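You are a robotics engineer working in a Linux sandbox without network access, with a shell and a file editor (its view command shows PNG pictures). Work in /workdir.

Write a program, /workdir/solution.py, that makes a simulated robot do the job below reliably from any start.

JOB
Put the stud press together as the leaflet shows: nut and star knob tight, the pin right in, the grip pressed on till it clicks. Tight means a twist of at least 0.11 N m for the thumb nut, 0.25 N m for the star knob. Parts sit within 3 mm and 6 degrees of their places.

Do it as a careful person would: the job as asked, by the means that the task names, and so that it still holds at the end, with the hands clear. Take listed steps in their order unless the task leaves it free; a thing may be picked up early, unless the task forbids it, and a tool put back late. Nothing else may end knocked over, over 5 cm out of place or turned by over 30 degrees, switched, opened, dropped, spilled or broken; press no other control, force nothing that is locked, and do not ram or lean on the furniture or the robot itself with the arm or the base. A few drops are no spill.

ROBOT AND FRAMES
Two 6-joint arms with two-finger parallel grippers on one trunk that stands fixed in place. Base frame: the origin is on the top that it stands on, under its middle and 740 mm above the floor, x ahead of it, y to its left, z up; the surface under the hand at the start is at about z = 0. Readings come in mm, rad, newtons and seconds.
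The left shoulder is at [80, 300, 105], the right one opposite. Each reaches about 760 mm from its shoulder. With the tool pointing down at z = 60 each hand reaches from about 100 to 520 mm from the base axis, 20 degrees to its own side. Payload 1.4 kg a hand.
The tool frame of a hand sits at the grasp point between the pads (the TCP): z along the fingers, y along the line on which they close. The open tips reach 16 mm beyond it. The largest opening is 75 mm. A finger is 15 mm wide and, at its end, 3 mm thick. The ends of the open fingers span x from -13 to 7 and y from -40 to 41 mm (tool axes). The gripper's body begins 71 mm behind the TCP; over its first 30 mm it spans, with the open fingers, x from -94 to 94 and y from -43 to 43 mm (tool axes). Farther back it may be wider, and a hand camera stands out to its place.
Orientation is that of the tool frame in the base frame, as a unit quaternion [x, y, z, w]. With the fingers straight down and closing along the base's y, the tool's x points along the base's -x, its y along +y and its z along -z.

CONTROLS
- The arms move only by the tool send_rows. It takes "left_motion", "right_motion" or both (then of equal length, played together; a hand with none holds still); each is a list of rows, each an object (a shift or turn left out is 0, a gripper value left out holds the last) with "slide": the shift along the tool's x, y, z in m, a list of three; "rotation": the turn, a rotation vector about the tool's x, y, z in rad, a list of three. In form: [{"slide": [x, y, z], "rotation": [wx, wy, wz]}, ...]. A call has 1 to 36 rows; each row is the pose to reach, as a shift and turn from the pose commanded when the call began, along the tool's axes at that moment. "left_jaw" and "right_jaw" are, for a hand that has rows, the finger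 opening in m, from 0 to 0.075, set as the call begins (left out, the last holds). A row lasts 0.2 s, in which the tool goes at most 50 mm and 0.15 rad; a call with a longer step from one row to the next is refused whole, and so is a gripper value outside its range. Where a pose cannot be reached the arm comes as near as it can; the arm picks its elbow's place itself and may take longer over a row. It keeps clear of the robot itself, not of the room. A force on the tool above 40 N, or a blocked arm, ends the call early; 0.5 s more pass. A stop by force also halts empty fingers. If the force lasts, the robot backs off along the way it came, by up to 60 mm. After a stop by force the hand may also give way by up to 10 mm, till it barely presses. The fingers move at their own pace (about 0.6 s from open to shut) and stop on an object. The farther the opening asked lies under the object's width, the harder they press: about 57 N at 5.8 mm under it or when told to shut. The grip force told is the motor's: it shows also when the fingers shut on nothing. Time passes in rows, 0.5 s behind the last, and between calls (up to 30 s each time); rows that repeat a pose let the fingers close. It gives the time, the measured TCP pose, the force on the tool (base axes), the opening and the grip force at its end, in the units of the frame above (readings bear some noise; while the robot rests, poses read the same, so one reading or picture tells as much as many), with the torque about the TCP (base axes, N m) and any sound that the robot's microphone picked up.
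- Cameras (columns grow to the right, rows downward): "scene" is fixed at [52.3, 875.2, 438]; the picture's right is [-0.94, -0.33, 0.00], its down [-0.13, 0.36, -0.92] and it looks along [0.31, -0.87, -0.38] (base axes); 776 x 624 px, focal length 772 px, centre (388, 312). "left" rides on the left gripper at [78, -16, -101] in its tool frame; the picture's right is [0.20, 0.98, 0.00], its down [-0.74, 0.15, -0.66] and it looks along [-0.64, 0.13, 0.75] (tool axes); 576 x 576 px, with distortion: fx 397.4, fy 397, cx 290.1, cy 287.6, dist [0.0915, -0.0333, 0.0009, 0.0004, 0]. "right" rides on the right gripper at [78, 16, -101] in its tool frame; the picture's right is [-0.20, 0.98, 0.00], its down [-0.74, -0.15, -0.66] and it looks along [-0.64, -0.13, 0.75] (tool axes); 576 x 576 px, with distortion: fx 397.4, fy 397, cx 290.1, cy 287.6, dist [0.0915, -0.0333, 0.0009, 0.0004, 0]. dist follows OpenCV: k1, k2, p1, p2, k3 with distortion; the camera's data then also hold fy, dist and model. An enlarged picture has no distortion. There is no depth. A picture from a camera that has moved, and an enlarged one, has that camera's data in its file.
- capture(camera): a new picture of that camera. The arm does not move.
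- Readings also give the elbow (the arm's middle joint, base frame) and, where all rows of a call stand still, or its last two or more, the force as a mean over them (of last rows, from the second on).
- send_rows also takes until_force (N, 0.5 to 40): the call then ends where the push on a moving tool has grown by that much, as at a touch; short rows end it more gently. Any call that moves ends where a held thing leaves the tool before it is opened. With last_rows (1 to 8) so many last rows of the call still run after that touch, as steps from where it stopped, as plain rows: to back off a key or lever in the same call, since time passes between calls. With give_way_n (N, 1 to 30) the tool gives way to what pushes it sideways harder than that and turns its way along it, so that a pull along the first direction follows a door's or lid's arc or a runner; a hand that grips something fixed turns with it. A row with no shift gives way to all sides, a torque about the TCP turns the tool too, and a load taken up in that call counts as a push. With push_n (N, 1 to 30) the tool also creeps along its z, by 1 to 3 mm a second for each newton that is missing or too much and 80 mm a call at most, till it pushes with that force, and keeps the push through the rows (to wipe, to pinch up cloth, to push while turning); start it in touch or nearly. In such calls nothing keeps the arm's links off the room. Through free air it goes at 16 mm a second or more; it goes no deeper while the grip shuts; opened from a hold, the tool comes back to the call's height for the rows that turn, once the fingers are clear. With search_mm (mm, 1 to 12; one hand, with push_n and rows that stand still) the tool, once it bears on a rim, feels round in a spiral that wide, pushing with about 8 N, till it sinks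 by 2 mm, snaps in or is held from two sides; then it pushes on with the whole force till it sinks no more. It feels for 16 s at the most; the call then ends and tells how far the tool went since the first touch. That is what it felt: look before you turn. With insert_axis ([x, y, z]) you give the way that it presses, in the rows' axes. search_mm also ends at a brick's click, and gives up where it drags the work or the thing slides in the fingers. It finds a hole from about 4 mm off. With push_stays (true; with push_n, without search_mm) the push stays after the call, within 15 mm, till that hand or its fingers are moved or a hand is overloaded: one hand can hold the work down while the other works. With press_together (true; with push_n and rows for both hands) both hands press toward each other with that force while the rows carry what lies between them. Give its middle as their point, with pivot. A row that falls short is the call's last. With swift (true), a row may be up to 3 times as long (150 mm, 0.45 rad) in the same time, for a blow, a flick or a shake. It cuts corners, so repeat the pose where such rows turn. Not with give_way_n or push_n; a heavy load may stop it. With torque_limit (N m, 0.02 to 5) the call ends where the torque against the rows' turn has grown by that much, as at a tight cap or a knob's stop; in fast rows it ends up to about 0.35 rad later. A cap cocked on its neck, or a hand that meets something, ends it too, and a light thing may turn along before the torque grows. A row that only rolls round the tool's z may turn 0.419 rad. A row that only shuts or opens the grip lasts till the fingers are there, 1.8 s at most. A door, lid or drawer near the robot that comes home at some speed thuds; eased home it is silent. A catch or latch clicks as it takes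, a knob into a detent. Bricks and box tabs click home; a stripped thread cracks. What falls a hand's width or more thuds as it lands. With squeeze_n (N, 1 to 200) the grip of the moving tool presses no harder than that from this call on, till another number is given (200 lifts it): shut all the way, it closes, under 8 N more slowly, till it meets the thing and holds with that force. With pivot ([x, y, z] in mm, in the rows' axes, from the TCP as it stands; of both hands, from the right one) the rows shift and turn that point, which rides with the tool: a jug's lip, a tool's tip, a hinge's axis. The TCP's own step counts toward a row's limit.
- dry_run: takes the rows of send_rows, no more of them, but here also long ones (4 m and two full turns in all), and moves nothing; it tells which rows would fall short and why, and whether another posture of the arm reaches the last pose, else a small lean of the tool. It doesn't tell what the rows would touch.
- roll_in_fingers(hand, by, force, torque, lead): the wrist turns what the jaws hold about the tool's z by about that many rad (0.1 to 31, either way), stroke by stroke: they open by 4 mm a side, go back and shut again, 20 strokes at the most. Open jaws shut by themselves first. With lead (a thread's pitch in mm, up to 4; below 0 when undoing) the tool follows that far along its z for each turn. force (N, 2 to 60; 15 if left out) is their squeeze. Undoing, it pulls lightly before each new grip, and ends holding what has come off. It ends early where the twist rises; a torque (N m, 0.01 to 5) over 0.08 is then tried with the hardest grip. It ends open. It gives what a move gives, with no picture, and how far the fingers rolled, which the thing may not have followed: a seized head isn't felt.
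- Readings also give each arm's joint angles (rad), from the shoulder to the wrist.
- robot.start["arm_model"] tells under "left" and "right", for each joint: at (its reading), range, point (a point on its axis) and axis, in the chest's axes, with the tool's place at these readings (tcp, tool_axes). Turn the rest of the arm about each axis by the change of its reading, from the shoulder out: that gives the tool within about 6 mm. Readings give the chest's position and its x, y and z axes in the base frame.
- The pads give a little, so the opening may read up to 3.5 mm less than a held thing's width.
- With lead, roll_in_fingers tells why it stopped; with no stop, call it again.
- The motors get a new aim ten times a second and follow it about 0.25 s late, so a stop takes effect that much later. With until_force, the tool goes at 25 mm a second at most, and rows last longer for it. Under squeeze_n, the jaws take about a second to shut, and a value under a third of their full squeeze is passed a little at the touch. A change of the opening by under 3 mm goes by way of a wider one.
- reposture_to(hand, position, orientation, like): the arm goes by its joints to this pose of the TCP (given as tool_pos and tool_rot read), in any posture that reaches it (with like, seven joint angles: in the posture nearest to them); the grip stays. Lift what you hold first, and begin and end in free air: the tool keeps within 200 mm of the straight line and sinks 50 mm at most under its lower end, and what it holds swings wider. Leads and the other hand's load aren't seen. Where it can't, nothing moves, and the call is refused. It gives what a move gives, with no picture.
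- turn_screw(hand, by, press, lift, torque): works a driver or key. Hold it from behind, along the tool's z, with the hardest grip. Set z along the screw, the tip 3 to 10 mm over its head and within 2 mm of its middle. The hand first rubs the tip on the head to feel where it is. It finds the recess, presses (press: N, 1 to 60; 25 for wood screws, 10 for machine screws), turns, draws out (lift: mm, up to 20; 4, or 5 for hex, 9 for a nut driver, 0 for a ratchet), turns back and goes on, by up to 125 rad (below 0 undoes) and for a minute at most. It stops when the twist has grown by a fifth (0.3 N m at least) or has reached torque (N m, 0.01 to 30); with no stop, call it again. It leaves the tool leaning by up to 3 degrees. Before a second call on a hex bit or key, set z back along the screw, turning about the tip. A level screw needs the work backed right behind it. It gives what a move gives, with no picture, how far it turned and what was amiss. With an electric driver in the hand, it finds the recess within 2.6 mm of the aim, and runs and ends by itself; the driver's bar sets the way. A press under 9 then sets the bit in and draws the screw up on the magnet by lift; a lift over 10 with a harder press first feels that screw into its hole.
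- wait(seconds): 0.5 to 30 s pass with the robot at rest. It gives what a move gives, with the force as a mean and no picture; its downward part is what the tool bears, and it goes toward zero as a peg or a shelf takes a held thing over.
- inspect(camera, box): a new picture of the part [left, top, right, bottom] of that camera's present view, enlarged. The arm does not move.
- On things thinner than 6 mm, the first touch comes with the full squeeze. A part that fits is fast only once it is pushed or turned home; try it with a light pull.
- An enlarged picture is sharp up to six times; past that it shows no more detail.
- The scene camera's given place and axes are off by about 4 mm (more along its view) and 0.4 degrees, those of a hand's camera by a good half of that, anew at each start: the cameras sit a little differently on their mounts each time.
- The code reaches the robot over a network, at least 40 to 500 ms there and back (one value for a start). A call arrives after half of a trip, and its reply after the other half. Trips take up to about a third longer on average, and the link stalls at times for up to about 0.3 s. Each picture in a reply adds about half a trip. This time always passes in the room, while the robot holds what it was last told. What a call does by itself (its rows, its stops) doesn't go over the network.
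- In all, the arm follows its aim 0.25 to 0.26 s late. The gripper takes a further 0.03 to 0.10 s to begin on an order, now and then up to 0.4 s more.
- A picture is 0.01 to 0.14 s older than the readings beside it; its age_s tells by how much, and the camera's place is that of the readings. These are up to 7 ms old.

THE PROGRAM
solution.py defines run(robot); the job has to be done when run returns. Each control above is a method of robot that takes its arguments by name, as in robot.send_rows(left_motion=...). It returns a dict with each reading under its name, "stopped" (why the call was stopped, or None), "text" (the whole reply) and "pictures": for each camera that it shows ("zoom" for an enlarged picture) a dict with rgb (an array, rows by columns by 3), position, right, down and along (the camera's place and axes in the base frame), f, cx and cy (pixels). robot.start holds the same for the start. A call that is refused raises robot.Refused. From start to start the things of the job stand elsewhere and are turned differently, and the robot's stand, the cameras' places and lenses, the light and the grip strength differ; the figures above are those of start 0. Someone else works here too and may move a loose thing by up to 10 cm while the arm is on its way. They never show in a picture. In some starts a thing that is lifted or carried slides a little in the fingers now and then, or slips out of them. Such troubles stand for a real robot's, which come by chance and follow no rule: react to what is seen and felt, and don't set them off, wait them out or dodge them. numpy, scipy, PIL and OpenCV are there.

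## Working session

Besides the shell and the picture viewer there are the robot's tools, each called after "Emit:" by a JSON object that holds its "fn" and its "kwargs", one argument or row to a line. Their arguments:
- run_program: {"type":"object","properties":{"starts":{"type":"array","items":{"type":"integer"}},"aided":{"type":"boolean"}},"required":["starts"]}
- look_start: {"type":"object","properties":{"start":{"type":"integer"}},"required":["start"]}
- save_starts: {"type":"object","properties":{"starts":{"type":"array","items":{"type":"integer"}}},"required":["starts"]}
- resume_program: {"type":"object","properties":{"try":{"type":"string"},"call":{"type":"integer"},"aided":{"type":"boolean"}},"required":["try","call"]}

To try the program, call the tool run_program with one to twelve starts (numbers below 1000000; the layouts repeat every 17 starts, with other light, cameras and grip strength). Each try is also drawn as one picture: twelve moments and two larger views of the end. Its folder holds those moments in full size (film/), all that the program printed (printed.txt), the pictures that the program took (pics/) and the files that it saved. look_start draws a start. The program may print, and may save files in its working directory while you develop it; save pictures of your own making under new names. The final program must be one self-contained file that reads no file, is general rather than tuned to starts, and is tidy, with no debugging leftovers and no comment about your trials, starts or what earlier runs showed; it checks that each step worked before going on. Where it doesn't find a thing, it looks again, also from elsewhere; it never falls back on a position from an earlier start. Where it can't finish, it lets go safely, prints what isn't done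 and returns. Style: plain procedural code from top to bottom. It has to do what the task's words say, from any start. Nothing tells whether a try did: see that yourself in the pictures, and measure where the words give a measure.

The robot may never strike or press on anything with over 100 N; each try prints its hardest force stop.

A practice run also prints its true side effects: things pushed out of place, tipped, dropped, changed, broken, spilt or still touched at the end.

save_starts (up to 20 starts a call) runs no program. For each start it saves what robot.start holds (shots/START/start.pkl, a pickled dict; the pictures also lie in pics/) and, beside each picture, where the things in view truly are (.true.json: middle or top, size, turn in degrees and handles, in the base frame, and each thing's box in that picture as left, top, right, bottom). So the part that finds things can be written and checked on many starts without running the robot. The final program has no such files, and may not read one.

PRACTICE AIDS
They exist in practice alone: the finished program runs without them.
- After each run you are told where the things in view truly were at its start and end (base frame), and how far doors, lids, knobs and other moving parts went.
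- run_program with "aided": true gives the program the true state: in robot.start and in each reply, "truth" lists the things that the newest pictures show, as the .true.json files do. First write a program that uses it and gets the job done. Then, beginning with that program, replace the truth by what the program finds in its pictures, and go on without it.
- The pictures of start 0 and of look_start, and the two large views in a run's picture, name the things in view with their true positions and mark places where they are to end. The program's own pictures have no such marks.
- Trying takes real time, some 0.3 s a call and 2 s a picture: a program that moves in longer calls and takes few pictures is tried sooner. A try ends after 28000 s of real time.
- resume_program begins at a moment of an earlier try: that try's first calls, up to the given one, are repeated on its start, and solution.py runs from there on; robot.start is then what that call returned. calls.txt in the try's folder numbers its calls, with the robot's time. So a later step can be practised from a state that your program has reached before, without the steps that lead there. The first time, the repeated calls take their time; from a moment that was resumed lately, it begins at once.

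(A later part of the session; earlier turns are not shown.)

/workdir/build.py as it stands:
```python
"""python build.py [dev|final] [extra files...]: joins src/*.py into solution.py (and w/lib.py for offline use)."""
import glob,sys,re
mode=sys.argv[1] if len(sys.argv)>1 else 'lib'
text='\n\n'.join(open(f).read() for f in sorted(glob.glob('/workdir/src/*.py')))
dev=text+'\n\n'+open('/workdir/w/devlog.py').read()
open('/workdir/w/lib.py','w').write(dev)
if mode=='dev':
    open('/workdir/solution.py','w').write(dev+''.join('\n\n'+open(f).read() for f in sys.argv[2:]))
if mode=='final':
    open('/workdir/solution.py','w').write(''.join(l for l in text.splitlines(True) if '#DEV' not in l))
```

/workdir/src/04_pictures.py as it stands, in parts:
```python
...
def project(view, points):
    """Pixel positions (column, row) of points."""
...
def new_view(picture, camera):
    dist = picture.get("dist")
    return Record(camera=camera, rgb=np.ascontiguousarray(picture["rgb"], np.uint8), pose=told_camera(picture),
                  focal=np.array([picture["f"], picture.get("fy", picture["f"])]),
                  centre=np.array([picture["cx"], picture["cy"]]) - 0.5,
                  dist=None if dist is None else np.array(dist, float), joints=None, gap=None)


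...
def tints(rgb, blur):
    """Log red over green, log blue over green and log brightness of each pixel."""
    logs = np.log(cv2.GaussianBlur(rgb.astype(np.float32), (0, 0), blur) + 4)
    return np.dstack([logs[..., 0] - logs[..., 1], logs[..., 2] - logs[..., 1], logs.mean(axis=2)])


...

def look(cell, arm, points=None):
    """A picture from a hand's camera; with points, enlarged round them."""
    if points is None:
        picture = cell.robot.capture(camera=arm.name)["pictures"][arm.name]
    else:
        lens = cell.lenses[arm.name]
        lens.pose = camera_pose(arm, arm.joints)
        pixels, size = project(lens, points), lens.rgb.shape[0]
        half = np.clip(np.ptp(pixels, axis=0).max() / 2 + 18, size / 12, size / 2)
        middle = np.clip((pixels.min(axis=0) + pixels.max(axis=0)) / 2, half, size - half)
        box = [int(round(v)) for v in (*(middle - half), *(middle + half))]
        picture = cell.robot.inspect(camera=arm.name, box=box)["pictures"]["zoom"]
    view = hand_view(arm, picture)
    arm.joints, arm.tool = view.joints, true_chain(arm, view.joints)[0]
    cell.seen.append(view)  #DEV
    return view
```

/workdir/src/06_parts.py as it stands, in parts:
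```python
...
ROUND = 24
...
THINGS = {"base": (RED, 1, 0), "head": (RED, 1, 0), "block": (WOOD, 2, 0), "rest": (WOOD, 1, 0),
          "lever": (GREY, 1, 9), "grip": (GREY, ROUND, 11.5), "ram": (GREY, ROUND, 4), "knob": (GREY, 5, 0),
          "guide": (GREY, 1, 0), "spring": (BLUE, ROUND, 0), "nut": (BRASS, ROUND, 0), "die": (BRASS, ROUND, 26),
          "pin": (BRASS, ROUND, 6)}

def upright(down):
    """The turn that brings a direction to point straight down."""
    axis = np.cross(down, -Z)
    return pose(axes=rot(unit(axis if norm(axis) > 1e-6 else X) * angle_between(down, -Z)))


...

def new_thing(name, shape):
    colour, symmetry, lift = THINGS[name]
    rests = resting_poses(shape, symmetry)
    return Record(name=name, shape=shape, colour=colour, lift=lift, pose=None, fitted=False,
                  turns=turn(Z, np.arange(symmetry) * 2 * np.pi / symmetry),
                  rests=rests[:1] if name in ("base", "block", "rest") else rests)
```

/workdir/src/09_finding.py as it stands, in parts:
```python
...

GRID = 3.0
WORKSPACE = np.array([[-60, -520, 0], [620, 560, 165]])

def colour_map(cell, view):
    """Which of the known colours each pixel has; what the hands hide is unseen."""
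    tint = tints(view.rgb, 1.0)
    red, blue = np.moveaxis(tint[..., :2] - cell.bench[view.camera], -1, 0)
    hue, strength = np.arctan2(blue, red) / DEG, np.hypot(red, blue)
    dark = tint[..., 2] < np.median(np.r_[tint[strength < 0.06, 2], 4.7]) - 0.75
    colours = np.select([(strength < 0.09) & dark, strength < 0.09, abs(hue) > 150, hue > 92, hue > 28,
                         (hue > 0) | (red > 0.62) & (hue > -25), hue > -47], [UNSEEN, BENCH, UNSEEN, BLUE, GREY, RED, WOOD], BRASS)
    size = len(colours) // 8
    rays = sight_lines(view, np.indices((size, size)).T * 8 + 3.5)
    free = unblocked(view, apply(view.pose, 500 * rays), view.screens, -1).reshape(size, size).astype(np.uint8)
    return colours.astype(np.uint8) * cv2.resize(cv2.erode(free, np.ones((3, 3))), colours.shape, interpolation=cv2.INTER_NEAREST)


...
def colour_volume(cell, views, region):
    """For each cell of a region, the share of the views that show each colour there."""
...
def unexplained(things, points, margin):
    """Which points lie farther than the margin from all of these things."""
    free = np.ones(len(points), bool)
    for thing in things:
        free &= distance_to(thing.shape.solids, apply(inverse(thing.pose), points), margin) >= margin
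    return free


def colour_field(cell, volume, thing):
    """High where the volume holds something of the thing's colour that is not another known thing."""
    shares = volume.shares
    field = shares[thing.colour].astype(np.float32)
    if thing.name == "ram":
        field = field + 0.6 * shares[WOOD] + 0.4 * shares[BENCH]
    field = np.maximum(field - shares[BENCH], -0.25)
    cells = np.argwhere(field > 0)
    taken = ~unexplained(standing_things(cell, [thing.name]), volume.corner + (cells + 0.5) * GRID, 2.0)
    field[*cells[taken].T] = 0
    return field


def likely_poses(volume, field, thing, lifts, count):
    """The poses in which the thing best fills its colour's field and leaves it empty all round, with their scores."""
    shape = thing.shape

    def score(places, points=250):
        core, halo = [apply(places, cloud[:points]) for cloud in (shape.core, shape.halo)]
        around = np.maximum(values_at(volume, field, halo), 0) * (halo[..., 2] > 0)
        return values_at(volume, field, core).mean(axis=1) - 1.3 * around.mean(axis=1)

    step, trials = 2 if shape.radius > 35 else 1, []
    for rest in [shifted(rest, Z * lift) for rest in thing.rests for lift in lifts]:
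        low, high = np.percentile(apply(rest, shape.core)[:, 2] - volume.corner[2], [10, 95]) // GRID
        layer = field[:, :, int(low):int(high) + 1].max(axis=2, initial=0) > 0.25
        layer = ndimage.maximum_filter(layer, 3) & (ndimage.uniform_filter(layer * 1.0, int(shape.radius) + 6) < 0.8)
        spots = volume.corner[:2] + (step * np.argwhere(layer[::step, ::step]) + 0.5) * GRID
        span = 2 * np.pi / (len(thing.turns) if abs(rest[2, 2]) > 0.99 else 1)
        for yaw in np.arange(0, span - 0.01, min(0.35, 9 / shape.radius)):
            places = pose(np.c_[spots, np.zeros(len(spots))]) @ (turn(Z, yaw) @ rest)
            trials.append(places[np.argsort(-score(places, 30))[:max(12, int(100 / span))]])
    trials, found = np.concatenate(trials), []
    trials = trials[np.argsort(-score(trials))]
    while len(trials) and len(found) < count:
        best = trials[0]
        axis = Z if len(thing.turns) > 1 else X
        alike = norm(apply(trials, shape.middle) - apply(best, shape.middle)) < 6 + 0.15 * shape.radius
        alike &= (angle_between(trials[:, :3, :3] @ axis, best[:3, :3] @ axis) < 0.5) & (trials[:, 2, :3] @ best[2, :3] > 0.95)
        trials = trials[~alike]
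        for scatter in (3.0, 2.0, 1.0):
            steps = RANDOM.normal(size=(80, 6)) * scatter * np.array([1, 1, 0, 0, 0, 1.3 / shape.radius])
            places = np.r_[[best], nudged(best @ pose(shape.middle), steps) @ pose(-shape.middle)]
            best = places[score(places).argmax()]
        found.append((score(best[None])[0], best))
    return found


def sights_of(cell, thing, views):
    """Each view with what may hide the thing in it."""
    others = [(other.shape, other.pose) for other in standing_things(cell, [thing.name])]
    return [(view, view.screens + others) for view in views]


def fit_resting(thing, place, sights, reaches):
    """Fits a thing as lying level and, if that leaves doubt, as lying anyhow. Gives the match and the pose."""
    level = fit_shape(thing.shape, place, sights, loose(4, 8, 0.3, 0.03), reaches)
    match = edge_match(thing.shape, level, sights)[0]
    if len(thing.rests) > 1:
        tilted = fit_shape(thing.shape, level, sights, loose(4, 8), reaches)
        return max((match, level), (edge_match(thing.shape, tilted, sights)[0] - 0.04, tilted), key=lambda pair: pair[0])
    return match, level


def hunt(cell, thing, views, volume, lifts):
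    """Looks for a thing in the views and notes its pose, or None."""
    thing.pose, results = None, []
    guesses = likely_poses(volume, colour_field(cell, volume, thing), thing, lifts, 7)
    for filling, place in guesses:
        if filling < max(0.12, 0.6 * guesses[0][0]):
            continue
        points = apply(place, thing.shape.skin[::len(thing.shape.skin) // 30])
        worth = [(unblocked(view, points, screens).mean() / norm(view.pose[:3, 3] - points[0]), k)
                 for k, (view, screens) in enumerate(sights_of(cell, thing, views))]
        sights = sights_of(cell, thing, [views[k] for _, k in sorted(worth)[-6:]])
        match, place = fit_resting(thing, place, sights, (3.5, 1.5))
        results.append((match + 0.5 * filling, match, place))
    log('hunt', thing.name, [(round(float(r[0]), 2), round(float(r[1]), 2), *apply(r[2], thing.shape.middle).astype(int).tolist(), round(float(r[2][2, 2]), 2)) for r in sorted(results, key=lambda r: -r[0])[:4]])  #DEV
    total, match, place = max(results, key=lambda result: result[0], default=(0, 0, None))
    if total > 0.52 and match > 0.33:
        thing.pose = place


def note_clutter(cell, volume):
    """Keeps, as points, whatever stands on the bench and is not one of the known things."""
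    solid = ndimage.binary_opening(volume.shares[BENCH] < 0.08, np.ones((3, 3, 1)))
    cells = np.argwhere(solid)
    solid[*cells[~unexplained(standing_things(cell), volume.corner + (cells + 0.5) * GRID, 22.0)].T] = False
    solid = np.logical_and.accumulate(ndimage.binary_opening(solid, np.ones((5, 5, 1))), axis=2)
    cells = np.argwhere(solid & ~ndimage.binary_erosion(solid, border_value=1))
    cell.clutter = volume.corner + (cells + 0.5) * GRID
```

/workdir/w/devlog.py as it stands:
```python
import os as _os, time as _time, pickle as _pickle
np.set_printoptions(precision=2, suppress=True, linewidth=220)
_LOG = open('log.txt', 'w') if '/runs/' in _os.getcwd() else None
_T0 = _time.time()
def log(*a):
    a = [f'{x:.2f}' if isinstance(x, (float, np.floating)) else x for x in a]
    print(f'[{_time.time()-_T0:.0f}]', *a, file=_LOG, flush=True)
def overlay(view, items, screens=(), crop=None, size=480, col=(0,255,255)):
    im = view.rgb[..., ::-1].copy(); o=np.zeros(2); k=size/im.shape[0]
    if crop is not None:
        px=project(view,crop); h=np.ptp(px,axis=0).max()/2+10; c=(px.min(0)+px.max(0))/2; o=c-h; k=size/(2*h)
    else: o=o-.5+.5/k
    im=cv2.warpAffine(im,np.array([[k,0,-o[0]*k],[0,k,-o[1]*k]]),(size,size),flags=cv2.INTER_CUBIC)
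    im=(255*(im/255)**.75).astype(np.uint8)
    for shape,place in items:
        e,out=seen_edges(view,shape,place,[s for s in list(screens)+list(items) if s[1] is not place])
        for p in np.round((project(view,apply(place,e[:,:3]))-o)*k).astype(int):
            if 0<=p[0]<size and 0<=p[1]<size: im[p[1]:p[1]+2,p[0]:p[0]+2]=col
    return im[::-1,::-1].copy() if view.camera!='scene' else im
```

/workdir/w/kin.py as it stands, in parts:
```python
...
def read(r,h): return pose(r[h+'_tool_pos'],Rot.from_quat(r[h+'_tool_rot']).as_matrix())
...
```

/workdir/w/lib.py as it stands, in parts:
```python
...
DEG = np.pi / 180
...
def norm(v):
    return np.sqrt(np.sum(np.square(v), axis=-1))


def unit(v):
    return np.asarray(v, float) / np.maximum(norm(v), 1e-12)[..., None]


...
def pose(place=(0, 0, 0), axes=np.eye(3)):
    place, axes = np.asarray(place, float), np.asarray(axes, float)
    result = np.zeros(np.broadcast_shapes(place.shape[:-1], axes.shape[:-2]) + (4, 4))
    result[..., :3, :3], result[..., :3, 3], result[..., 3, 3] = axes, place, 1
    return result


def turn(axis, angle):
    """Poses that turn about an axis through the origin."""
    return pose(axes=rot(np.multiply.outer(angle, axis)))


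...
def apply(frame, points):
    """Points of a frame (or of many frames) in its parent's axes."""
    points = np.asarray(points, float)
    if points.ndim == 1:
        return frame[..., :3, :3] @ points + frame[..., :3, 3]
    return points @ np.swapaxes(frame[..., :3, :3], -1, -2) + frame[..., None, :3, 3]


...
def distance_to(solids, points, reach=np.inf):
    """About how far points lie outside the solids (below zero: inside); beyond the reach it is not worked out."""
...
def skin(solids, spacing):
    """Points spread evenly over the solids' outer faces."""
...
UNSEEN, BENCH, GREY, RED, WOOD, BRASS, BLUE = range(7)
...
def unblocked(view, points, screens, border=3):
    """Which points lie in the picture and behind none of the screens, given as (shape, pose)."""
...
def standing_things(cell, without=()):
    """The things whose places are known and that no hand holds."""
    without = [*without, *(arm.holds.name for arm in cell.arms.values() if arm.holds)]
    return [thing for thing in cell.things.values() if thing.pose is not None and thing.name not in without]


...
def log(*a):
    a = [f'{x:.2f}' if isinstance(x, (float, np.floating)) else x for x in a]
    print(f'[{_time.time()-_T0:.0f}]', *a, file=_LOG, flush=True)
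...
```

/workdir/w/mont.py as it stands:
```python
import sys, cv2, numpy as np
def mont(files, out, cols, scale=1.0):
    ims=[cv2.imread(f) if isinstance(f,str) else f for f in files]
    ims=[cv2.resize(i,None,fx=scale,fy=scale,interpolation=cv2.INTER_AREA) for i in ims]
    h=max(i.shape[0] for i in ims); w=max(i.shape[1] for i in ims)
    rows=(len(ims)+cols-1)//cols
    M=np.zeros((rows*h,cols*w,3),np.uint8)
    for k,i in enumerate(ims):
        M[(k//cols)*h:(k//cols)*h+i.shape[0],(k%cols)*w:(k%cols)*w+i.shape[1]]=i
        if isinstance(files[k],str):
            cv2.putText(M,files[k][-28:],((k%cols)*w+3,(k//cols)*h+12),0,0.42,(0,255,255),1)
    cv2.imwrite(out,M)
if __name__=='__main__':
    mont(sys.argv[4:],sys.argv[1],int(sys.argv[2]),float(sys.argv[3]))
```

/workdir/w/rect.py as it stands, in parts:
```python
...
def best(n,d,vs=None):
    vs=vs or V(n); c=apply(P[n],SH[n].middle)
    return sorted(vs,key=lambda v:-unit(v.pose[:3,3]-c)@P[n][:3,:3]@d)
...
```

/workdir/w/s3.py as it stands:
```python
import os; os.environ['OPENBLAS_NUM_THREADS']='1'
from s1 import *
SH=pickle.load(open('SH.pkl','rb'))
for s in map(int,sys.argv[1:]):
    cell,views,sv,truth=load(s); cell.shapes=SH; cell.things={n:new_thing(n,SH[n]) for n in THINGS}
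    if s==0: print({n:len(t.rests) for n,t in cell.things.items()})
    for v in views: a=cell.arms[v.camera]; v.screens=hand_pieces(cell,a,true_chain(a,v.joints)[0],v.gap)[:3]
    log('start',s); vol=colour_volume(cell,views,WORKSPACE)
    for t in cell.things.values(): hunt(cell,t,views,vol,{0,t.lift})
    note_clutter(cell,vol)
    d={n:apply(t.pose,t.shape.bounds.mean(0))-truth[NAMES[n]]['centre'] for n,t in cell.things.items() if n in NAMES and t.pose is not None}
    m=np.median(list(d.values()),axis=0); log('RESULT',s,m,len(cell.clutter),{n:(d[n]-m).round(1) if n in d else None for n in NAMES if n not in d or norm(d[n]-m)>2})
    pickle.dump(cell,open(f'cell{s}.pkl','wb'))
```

```bash
cd /workdir && python3 - <<'E'
p='/workdir/src/09_finding.py'; s=open(p).read()
a=s.index("def colour_field"); b=s.index("def likely_poses")
s=s[:a]+'''def colour_field(cell, volume, thing):
    """High where the volume holds something of the thing's colour that is neither bulky nor another known thing."""
    shares = volume.shares
    doubt = {RED: 5.0, WOOD: 4.0, GREY: 1.5}.get(thing.colour, 1.0)
    field = np.maximum(shares[thing.colour].astype(np.float32) - doubt * shares[BENCH], -0.2)
    if thing.colour == GREY:
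        bulky = (shares[BENCH, :, :, 0] < 0.1) & (ndimage.uniform_filter(shares[RED, :, :, 0].astype(float), 15) < 0.55)
        field[ndimage.binary_dilation(ndimage.binary_opening(bulky, np.ones((21, 21))), iterations=3)] = 0
    cells = np.argwhere(field > 0)
    taken = ~unexplained(standing_things(cell, [thing.name]), volume.corner + (cells + 0.5) * GRID, 2.0)
    field[*cells[taken].T] = 0
    return field


'''+s[b:]
s=s.replace("- 1.3 * around.mean(axis=1)","- 0.9 * around.mean(axis=1)")
s=s.replace("        layer = ndimage.maximum_filter(layer, 3) & (ndimage.uniform_filter(layer * 1.0, int(shape.radius) + 6) < 0.8)\n","        layer = ndimage.maximum_filter(ndimage.minimum_filter(layer, 2), 4)\n")
a=s.index("def hunt"); b=s.index("def note_clutter")
s=s[:a]+'''def colour_match(cell, thing, place, sights):
    """How much more the pictures show the thing's colour on it than round it."""
    on, around = [0.0], [0.0]
    surface, halo = apply(place, thing.shape.skin[::len(thing.shape.skin) // 150]), apply(place, thing.shape.halo[:200])
    for view, screens in sights:
        behind = halo + 60 * unit(halo - view.pose[:3, 3])
        for found, points in ((on, surface), (around, behind)):
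            points = points[unblocked(view, points, [(thing.shape, place), *screens])]
            colours = colour_map(cell, view)[*np.rint(project(view, points)).astype(int).T[::-1]]
            found += list(colours[colours != UNSEEN] == thing.colour)
    return np.mean(on) - np.mean(around)


def judge(cell, thing, place, views, reach):
    """Fits a thing near a guessed pose in the views that show it best. Gives how sure the find is, and the pose."""
    points = apply(place, thing.shape.skin[::len(thing.shape.skin) // 30])
    worth = [(unblocked(view, points, screens).mean() * view.focal[0] / norm(view.pose[:3, 3] - points[0]), k)
             for k, (view, screens) in enumerate(sights_of(cell, thing, views))]
    sights = sights_of(cell, thing, [views[k] for _, k in sorted(worth)[-6:]])
    match, place = fit_resting(thing, place, sights, (reach, reach / 2, 1.5))
    return match + 0.4 * min(colour_match(cell, thing, place, sights), 0.6), place


def holder_seats(cell, thing):
    """The poses that a part has in the block or on the rest."""
    block, rest = cell.things["block"].pose, cell.things["rest"].pose
    if thing.name in ("die", "ram", "pin") and block is not None:
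        return [block @ pose([x, 0, thing.lift]) for x in ([0] if thing.name == "ram" else [-45, 45])]
    if thing.name == "lever" and rest is not None:
        return [rest @ pose([-65, -27.5, 15.7]) @ turn(X, np.pi / 2)]
    if thing.name == "grip" and rest is not None:
        return [rest @ pose([-40 * way, 32, 22.3]) @ turn(Y, way * np.pi / 2) for way in (1, -1)]
    return []


def hunt(cell, thing, views, volume, lifts):
    """Looks for a thing in the views, first in its holder, and notes its pose, or None."""
    reach = 8.0 if thing.shape.radius > 60 else 4.0
    finds = [(0.0, None)] + [judge(cell, thing, seat, views, reach) for seat in holder_seats(cell, thing)]
    if max(sure for sure, _ in finds) < 0.6:
        guesses = likely_poses(volume, colour_field(cell, volume, thing), thing, lifts, 9)
        finds += [judge(cell, thing, place, views, reach) for filling, place in guesses if filling > max(0.1, 0.55 * guesses[0][0])]
    log('hunt', thing.name, *[(round(float(r[0]), 2), *apply(r[1], thing.shape.middle).astype(int).tolist(), round(float(r[1][2, 2]), 1)) for r in sorted(finds[1:], key=lambda r: -r[0])[:3]])  #DEV
    sure, place = max(finds, key=lambda find: find[0])
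    thing.pose = place if sure > 0.5 else None


'''+s[b:]
s=s.replace('''    tint = tints(view.rgb, 1.0)
    red, blue''','''    if view.colours is not None:
        return view.colours
    tint = tints(view.rgb, 1.0)
    red, blue''').replace("    return colours.astype(np.uint8) * cv2.resize(cv2.erode(free, np.ones((3, 3))), colours.shape, interpolation=cv2.INTER_NEAREST)","    view.colours = colours.astype(np.uint8) * np.kron(cv2.erode(free, np.ones((3, 3))), np.ones((8, 8), np.uint8))\n    return view.colours")
open(p,'w').write(s)
p='/workdir/src/04_pictures.py'; s=open(p).read()
s=s.replace("joints=None, gap=None)","joints=None, gap=None,\n                  screens=[], shades=None, colours=None)")
open(p,'w').write(s)
p='/workdir/w/s3.py'; s=open(p).read()
s=s.replace("a=cell.arms[v.camera];","a=cell.arms[v.camera]; v.colours=None;").replace("norm(d[n]-m)>2","norm(d[n]-m)>4")
open(p,'w').write(s)
E
python3 build.py; cd w; python3 s3.py 0 3 > o1.txt 2>&1 & python3 s3.py 2 8 > o2.txt 2>&1; wait; cat o1.txt o2.txt
```

```text
{'base': 1, 'head': 5, 'block': 1, 'rest': 1, 'lever': 9, 'grip': 3, 'ram': 3, 'knob': 5, 'guide': 5, 'spring': 3, 'nut': 4, 'die': 4, 'pin': 3}
[0] start 0
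[13] hunt base (0.82, 337, 107, 27, 1.0) (0.38, 334, 85, 26, 1.0) (0.34, 333, 93, 26, 1.0)
[20] hunt head (0.97, 432, -73, 25, 1.0) (0.62, 428, -69, 25, 1.0) (0.45, 434, -67, 19, -0.0)
[21] hunt block (1.03, 418, 308, 17, 1.0) (1.03, 418, 308, 17, 1.0) (1.0, 418, 308, 17, 1.0)
[22] hunt rest (0.65, 266, -171, 6, 1.0) (0.58, 266, -171, 6, 1.0) (0.45, 265, -173, 6, 1.0)
[22] hunt lever (0.79, 239, -181, 15, -0.0)
[22] hunt grip (0.74, 296, -164, 22, -0.0) (0.73, 296, -166, 21, -0.0)
[23] hunt ram (0.65, 418, 309, 66, 1.0)
[30] hunt knob (0.85, 203, 158, 13, 1.0) (0.56, 204, 159, 16, -0.0) (0.54, 205, 158, 17, -0.0)
[37] hunt guide (0.87, 322, 410, 6, 1.0) (0.33, 534, 253, 7, 1.0) (0.32, 52, -372, 6, 1.0)
[39] hunt spring (0.74, 325, 312, 12, 1.0) (0.73, 325, 312, 12, -1.0) (0.52, 327, 317, 7, -0.1)
[41] hunt nut (0.75, 322, 225, 14, 1.0) (0.56, 323, 227, 13, 0.3) (0.55, 323, 226, 11, 0.0)
[41] hunt die (0.61, 411, 353, 40, 1.0) (0.11, 424, 261, 40, 1.0)
[42] hunt pin (0.85, 454, 98, 28, 1.0) (0.46, 412, 353, 33, 1.0) (0.39, 458, 99, 15, -1.0)
[45] RESULT 0 [-13.54  -5.02  -0.26] 34159 {'grip': array([-2.3,  3.6, -0.9])}
[45] start 3
[54] hunt base (0.75, 299, -87, 27, 1.0) (0.74, 299, -87, 27, 1.0) (0.36, 296, -107, 27, 1.0)
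[61] hunt head (0.85, 230, -164, 25, 1.0) (0.79, 230, -164, 25, 1.0) (0.53, 232, -170, 25, 1.0)
[62] hunt block (0.91, 286, 73, 18, 1.0) (0.91, 286, 73, 18, 1.0) (0.91, 286, 73, 18, 1.0)
[64] hunt rest (0.59, 210, -367, 6, 1.0) (0.47, 212, -368, 6, 1.0) (0.39, 188, -379, 6, 1.0)
[64] hunt lever (0.68, 187, -386, 15, 0.0)
[65] hunt grip (0.8, 237, -353, 22, -0.0) (0.78, 236, -351, 22, 0.0)
[65] hunt ram (0.64, 287, 73, 66, 1.0)
[70] hunt knob (0.75, 170, 7, 14, 1.0) (0.52, 171, 8, 16, 0.0) (0.52, 170, 7, 16, 0.0)
[74] hunt guide (0.85, 168, 137, 6, 1.0) (0.47, 172, 140, 9, 0.0) (0.43, 48, 213, 9, -0.0)
[76] hunt spring (0.73, 338, 248, 11, -1.0) (0.73, 338, 248, 12, 1.0) (0.6, 341, 251, 6, 0.4)
[78] hunt nut (0.76, 107, -110, 14, 1.0) (0.53, 107, -111, 13, 0.1) (0.53, 109, -114, 9, 0.3)
[81] hunt die (0.6, 214, 49, 8, -0.0) (0.6, 214, 49, 8, -0.0) (0.59, 296, 117, 40, 1.0)
[83] hunt pin (0.58, 295, 118, 33, 1.0) (0.42, 232, 437, 14, 0.1) (0.42, 231, 437, 14, 0.1)
[86] RESULT 3 [-2.07 -0.55 -0.23] 42812 {'die': array([-79.2, -68.2, -28.5]), 'pin': array([66.7, 71.2, 21. ])}
[0] start 2
[13] hunt base (0.76, 341, 12, 27, 1.0) (0.42, 340, -8, 27, 1.0) (0.38, 341, -7, 29, 1.0)
[21] hunt head (0.94, 463, 42, 25, 1.0) (0.92, 463, 42, 25, 1.0) (0.58, 464, 36, 25, 1.0)
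[22] hunt block (0.97, 365, 198, 17, 1.0) (0.97, 365, 198, 17, 1.0) (0.97, 365, 198, 17, 1.0)
[23] hunt rest (0.66, 362, -231, 6, 1.0) (0.44, 362, -233, 6, 1.0)
[23] hunt lever (0.79, 339, -249, 15, -0.0)
[23] hunt grip (0.81, 389, -216, 22, -0.0) (0.79, 388, -215, 22, -0.0)
[24] hunt ram (0.7, 365, 198, 66, 1.0)
[30] hunt knob (0.75, 285, -130, 13, 1.0) (0.54, 284, -130, 16, -0.0) (0.52, 285, -130, 17, -0.0)
[38] hunt guide (0.9, 205, -102, 6, 1.0) (0.62, 207, -103, 4, -1.0) (0.35, 59, 211, 5, 1.0)
[40] hunt spring (0.78, 288, 267, 12, -1.0) (0.76, 288, 267, 12, 1.0) (0.55, 289, 270, 6, 0.5)
[43] hunt nut (0.76, 212, 73, 14, 1.0) (0.6, 215, 73, 16, 0.6) (0.52, 213, 74, 12, -0.3)
[46] hunt die (0.55, 362, 243, 39, 1.0) (0.42, 349, 92, 37, 0.0) (0.42, 350, 89, 38, 0.8)
[49] hunt pin (0.72, 348, 93, 35, 1.0) (0.58, 279, 572, 2, -0.0) (0.52, 362, 243, 33, 1.0)
[52] RESULT 2 [-9.54 -0.85 -0.35] 39380 {}
[52] start 8
[62] hunt base (0.81, 290, 112, 27, 1.0) (0.41, 289, 91, 28, 1.0) (0.39, 287, 99, 28, 1.0)
[68] hunt head (0.97, 324, -249, 25, 1.0) (0.59, 315, -242, 24, 1.0) (0.55, 325, -250, 24, 1.0)
[69] hunt block (0.98, 408, 230, 18, 1.0) (0.98, 408, 230, 18, 1.0) (0.98, 408, 230, 18, 1.0)
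[71] hunt rest (0.69, 134, -98, 6, 1.0) (0.55, 126, -101, 6, 1.0) (0.55, 126, -101, 6, 1.0)
[71] hunt lever (0.79, 107, -110, 15, 0.0)
[72] hunt grip (0.87, 163, -90, 22, -0.0) (0.83, 164, -91, 22, 0.0)
[76] hunt ram (0.58, 409, 231, 66, 1.0) (0.24, 75, 238, 66, 1.0) (0.23, 74, 234, 45, -1.0)
[81] hunt knob (0.84, 180, 130, 13, 1.0) (0.57, 180, 130, 15, 0.0) (0.56, 180, 132, 16, -0.0)
[88] hunt guide (0.38, 53, 212, 5, 1.0) (0.33, 57, 207, 8, 1.0) (0.29, 73, 222, 7, 1.0)
[90] hunt spring (0.69, 218, 32, 11, 1.0) (0.69, 218, 32, 11, -1.0) (0.5, 220, 37, 8, 0.0)
[92] hunt nut (0.83, 163, 257, 15, 1.0) (0.53, 161, 261, 9, 0.3) (0.48, 162, 257, 15, 0.1)
[92] hunt die (0.62, 412, 276, 40, 1.0) (0.11, 403, 185, 39, 1.0)
[93] hunt pin (0.8, 376, 194, 34, 1.0) (0.8, 377, 194, 33, 1.0) (0.55, 412, 276, 33, 1.0)
[95] RESULT 8 [-10.8   -1.02  -0.04] 34944 {'guide': None}
```

```bash
cd /workdir && python3 - <<'E'
p='/workdir/src/09_finding.py'; s=open(p).read()
a=s.index("def hunt"); b=s.index("def note_clutter")
s=s[:a]+'''def best_find(cell, thing, views, volume, levels):
    """How sure the best find of a thing is, and its pose. Its holder is looked at first, and counts for more."""
    reach = 8.0 if thing.shape.radius > 60 else 4.0
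    seated = [judge(cell, thing, seat, views, reach) for seat in holder_seats(cell, thing)
              if unexplained([other for other in standing_things(cell, [thing.name]) if len(other.rests) > 1],
                             apply(seat, thing.shape.core), 0.1).mean() > 0.8]
    finds = [(0.0, None)] + [(sure + 0.15, place) for sure, place in seated]
    if max(sure for sure, _ in finds) < SURE:
        guesses = likely_poses(volume, colour_field(cell, volume, thing), thing, {*levels, thing.lift}, 9)
        for filling, place in sorted(guesses, key=lambda guess: -guess[0]):
            if filling > max(0.08, (0.5 if max(sure for sure, _ in finds) < 0.74 else 0.95) * guesses[0][0]):
                finds.append(judge(cell, thing, place, views, reach))
    log('hunt', thing.name, *[(round(float(r[0]), 2), *apply(r[1], thing.shape.middle).astype(int).tolist(), round(float(r[1][2, 2]), 1)) for r in sorted(finds[1:], key=lambda r: -r[0])[:3]])  #DEV
    return max(finds, key=lambda find: find[0])


def hunt(cell, views, region, levels):
    """Looks in the views for the things whose places are not known, on surfaces of these heights; sure finds first."""
    volume = colour_volume(cell, views, region)
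    for least in (SURE, 0.5):
        for thing in cell.things.values():
            if thing.pose is None:
                sure, place = best_find(cell, thing, views, volume, levels)
                thing.pose = place if sure > least else None
    return volume


'''+s[b:]
s=s.replace("GRID = 3.0\n","GRID, SURE = 3.0, 0.65\n")
s=s.replace("    if len(thing.rests) > 1:\n        tilted","    if len(thing.rests) > 1 and 0.2 < match < 0.6:\n        tilted")
open(p,'w').write(s)
p='/workdir/w/s3.py'; s=open(p).read()
s=s.replace("vol=colour_volume(cell,views,WORKSPACE)\n    for t in cell.things.values(): hunt(cell,t,views,vol,{0,t.lift})","vol=hunt(cell,views,WORKSPACE,[0])")
s+='''    im=np.dstack([vol.shares[GREY,:,:,0],vol.shares[BENCH,:,:,0]*.4,vol.shares[RED,:,:,0]]).astype(float); c=((cell.clutter-vol.corner)/GRID).astype(int); h=np.zeros(im.shape[:2]); np.maximum.at(h,(c[:,0],c[:,1]),c[:,2]+1); im[...,1]+=(h>0)*(.3+h/80)
    cv2.imwrite(f'v{s}.png',cv2.resize(np.clip(im[::-1,::-1]*255,0,255).astype(np.uint8),None,fx=1.7,fy=1.7))
'''
open(p,'w').write(s)
E
python3 build.py; cd w; python3 s3.py 0 3 4 6 7 > o1.txt 2>&1 & python3 s3.py 2 8 10 12 > o2.txt 2>&1; wait; grep -h RES o1.txt o2.txt; grep -h -A16 "start 3" o1.txt; python3 mont.py m.png 3 1 v{0,2,3,4,6,7,8,10,12}.png
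```

```text
[45] RESULT 0 [-13.53  -5.    -0.21] 34159 {}
[89] RESULT 3 [-2.09 -0.48 -0.15] 42812 {}
[120] RESULT 4 [-13.67  -0.95  -0.23] 37418 {}
[168] RESULT 6 [-8.02 -4.93 -0.39] 46104 {}
[196] RESULT 7 [-10.25  -0.84  -0.17] 45062 {}
[28] RESULT 2 [-9.54 -0.85 -0.35] 39380 {}
[62] RESULT 8 [-10.8   -1.02  -0.04] 34944 {'guide': None}
[93] RESULT 10 [-5.32 -0.12 -0.2 ] 48328 {}
[130] RESULT 12 [-5.13 -2.08 -0.2 ] 39556 {}
[45] start 3
[52] hunt base (0.75, 299, -87, 27, 1.0)
[58] hunt head (0.86, 230, -164, 25, 1.0) (0.53, 232, -170, 25, 1.0) (0.52, 232, -170, 25, 1.0)
[58] hunt block (0.91, 286, 73, 18, 1.0)
[61] hunt rest (0.59, 210, -367, 6, 1.0) (0.47, 212, -368, 6, 1.0) (0.37, 192, -377, 6, 1.0)
[71] hunt lever (0.63, 187, -385, 15, -0.1) (0.58, 186, -386, 15, 0.1) (0.58, 182, -381, 14, 0.0)
[73] hunt grip (0.79, 236, -353, 22, -0.0) (0.79, 236, -351, 22, 0.0) (0.76, 237, -353, 22, 0.0)
[73] hunt ram (0.79, 287, 73, 66, 1.0)
[77] hunt knob (0.75, 170, 7, 14, 1.0) (0.52, 171, 8, 16, 0.0) (0.52, 170, 7, 16, 0.0)
[81] hunt guide (0.85, 168, 137, 6, 1.0)
[82] hunt spring (0.73, 338, 248, 11, -1.0) (0.72, 338, 248, 12, 1.0) (0.58, 341, 251, 9, -0.0)
[82] hunt nut (0.76, 107, -110, 14, 1.0)
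[83] hunt die (0.74, 296, 117, 40, 1.0) (0.23, 276, 30, 40, 1.0)
[84] hunt pin (0.79, 221, 50, 7, 0.1) (0.78, 221, 50, 7, 0.1) (0.78, 221, 50, 7, 0.1)
[86] hunt rest (0.65, 210, -367, 6, 1.0) (0.5, 212, -368, 6, 1.0) (0.42, 198, -374, 6, 1.0)
[86] hunt lever (0.83, 187, -386, 15, 0.0)
[89] RESULT 3 [-2.09 -0.48 -0.15] 42812 {}
```

View /workdir/w/m.png

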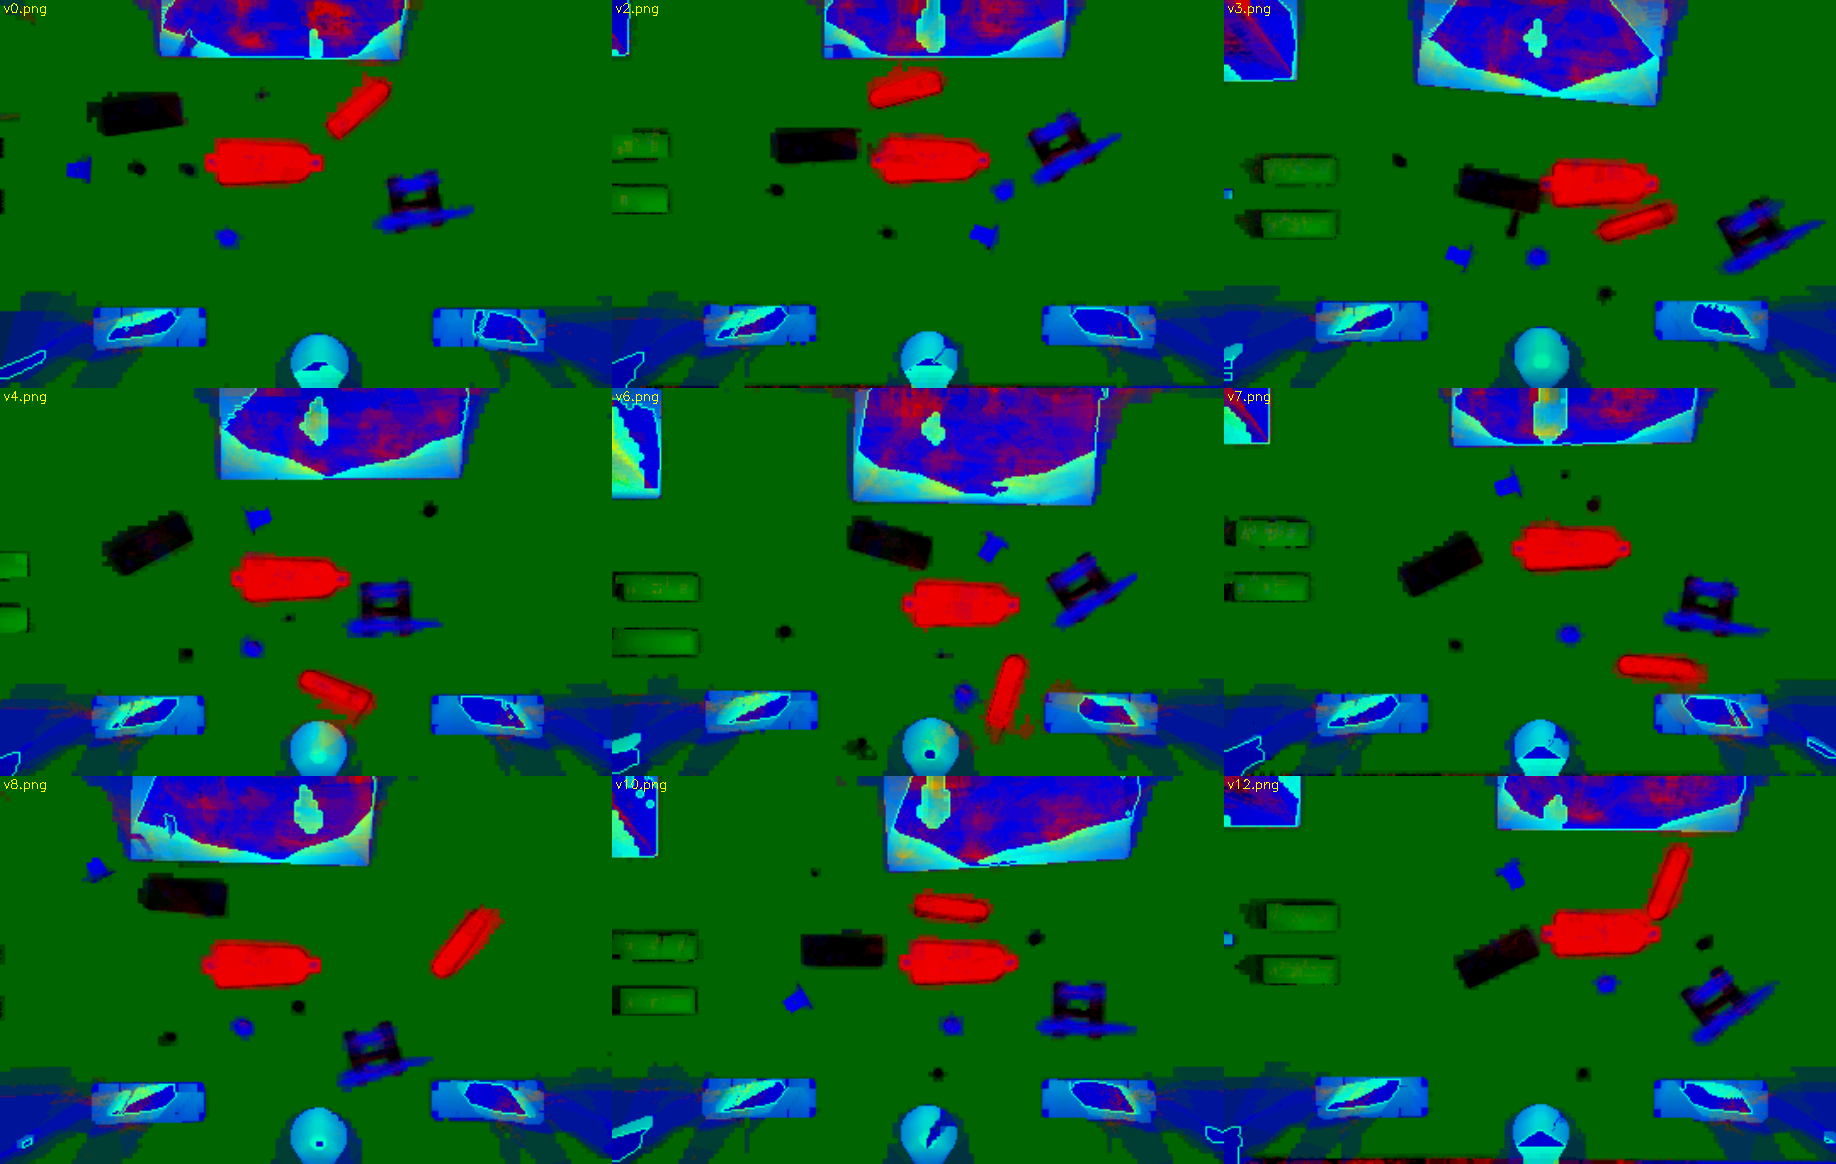

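```bash
cd /workdir && head -5 runs/006_start0/calls.txt | cut -c1-200; tail -2 runs/006_start0/calls.txt | cut -c1-200; python3 - <<'E'
p='/workdir/src/09_finding.py'; s=open(p).read()
s=s.replace("field[ndimage.binary_dilation(ndimage.binary_opening(bulky, np.ones((21, 21))), iterations=3)] = 0","bulky = ndimage.binary_opening(ndimage.binary_closing(bulky, iterations=2), np.ones((19, 19)))\n        field[ndimage.binary_dilation(bulky, iterations=4)] *= 0.3")
s=s.replace("thing.pose = place if sure > least else None","thing.pose = place if sure > (least if len(thing.rests) > 1 else 0.5) else None")
s=s.replace('''        trials = trials[~alike]
''','''        crowded = sum(norm(apply(place, shape.middle) - apply(best, shape.middle)) < shape.radius for _, place in found) > 3
        trials = trials[~alike & ~(crowded & (apart < shape.radius))]
''').replace('''        alike = norm(apply(trials, shape.middle) - apply(best, shape.middle)) < 6 + 0.15 * shape.radius
        alike &= (angle''','''        apart = norm(apply(trials, shape.middle) - apply(best, shape.middle))
        alike = apart < 6 + 0.15 * shape.radius
        alike &= (angle''').replace("{*levels, thing.lift}, 9)","{*levels, thing.lift}, 14)")
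s=s.replace('''    cells = np.argwhere(solid & ~ndimage.binary_erosion(solid, border_value=1))
''','''    solid = np.pad(solid, ((0, 0), (0, 0), (0, 38)), "edge")
    for level in range(13, solid.shape[2]):
        solid[:, :, level] &= np.roll(solid[:, :, 0], (level - 13) // 3, axis=0)
    solid[:int((150 - volume.corner[0]) / GRID), :, 8:] = False
    cells = np.argwhere(solid & ~ndimage.binary_erosion(solid, border_value=1))[::2]
''').replace('''"""Keeps, as points, whatever stands on the bench and is not one of the known things."""''','''"""Keeps, as points, whatever stands on the bench and is not one of the known things.

    What is tall is a leaflet that leans away from the robot, or the robot itself.
    """''')
open(p,'w').write(s)

p='/workdir/src/04_pictures.py'; s=open(p).read()
a=s.index("def look(")
s=s[:a].rstrip()+"\n"
open(p,'w').write(s)

p='/workdir/src/06_parts.py'; s=open(p).read()
s=s.replace('''

def upright(down):''','''
# Where a part may be pinched: the point between the pads, the line on which they close, its width there, a cost.
PINCHES = {
    "die": [((0, 0, 17), X, 20, 0), ((0, 0, 4.5), X, 10, 3)],
    "guide": [((20, 0, 13), X, 4, 0), ((20, 0, 12), Y, 52, 0.6)],
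    "nut": [((0, 0, 19), X, 20.4, 0), ((0, 0, 5.5), X, 12, 3)],
    "head": [((50, 0, 72), Y, 24.6, 0), ((47, 0, 24), Y, 36, 0.5), ((20, 0, 20), Z, 40, 2)],
    "knob": [((1.4, 0, 19), X, 37, 0), ((0, 0, 4), X, 26, 3)],
    "spring": [((0, 0, 16), X, 18.4, 0)],
    "ram": [((0, 0, 104), X, 22.8, 0), ((0, 0, 60), X, 12, 0)],
    "lever": [((x, 0, 0), Y, 8, abs(x - 80) / 40) for x in (25, 65, 85, 105)]
             + [((x, 0, 0), Z, 21.6 - x / 14.5, abs(x - 70) / 40) for x in (64, 76, 100)],
    "pin": [((0, 0, 37.5), X, 15, 0), ((0, 0, 14), X, 8, 1)],
    "grip": [((0, 0, z), X, 21.4, abs(z - 44) / 40) for z in (18, 40, 48, 62)],
}

# Where on the pad, in the tool's frame, a pinch may lie; near the tip it holds less steadily.
PAD_SPOTS = [((0, 0, 10.5), 0.7), ((-3, 0, 4.5), 0.2), ((-7, 0, -2), 0.0)]


def upright(down):''')
s=s.replace('''def new_thing(name, shape):
    colour, symmetry, lift = THINGS[name]
''','''def possible_grasps(shapes, name):
    """All the ways to hold a part: its poses in the tool's frame, with the width between the pads and a cost."""
    found = []
    for point, closing, width, cost in PINCHES.get(name, []):
        for spot, extra in PAD_SPOTS:
            for side in (1,) if THINGS[name][1] == ROUND else (1, -1):
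                for angle in np.arange(0, 360, 15) * DEG:
                    grasp = pose(spot) @ turn(Y, angle) @ turn(X, np.pi / 2) @ upright(side * closing) @ pose(-np.array(point))
                    points = apply(grasp, shapes[name].skin[::3])
                    if (distance_to(shapes["palm"].solids, points, 6.0).min() > 5 and distance_to(
                            shapes["finger"].solids, np.c_[points[:, 0], abs(points[:, 1]) - width / 2 - 1, points[:, 2]], 1.0).min() > 0):
                        found.append((grasp, width, cost + extra))
    return Record(**{key: np.array([row[k] for row in found]) for k, key in enumerate(("poses", "widths", "costs"))})


def new_thing(shapes, name):
    shape, (colour, symmetry, lift) = shapes[name], THINGS[name]
''').replace("pose=None, fitted=False,","pose=None, fitted=False,\n                  grasps=possible_grasps(shapes, name),")
open(p,'w').write(s)
p='/workdir/w/s3.py'; s=open(p).read()
s=s.replace("new_thing(n,SH[n])","new_thing(SH,n)").replace("len(t.rests)","(len(t.rests),len(t.grasps.costs))")
open(p,'w').write(s)
E
python3 build.py; cd w; python3 s3.py 0 3 4 6 7 > o1.txt 2>&1 & python3 s3.py 2 8 10 12 > o2.txt 2>&1; wait; head -2 o1.txt; grep -h RES o1.txt o2.txt
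```

```text
1 3.1 s send_rows
2 6.4 s send_rows
3 10.2 s send_rows
4 10.6 s capture
5 15.4 s send_rows
76 169.0 s send_rows
77 181.0 s capture
{'base': (1, 0), 'head': (5, 205), 'block': (1, 0), 'rest': (1, 0), 'lever': (9, 508), 'grip': (3, 272), 'ram': (3, 104), 'knob': (5, 167), 'guide': (5, 169), 'spring': (3, 72), 'nut': (4, 85), 'die': (4, 72), 'pin': (3, 112)}
[1] start 0
[36] RESULT 0 [-13.53  -5.03  -0.23] 13010 {'grip': array([-2.3,  3.6, -0.9])}
[81] RESULT 3 [-2.07 -0.33 -0.07] 21296 {}
[121] RESULT 4 [-13.67  -0.93  -0.16] 17284 {}
[176] RESULT 6 [-8.02 -4.94 -0.14] 23577 {'knob': array([-5.1,  2.1,  1.4])}
[205] RESULT 7 [-10.24  -0.84  -0.17] 17021 {}
[46] RESULT 2 [-9.65 -0.84 -0.28] 15929 {}
[81] RESULT 8 [-10.93  -0.83  -0.14] 17001 {}
[127] RESULT 10 [-5.32 -0.12 -0.19] 22869 {}
[168] RESULT 12 [-5.13 -2.1  -0.2 ] 16428 {}
```

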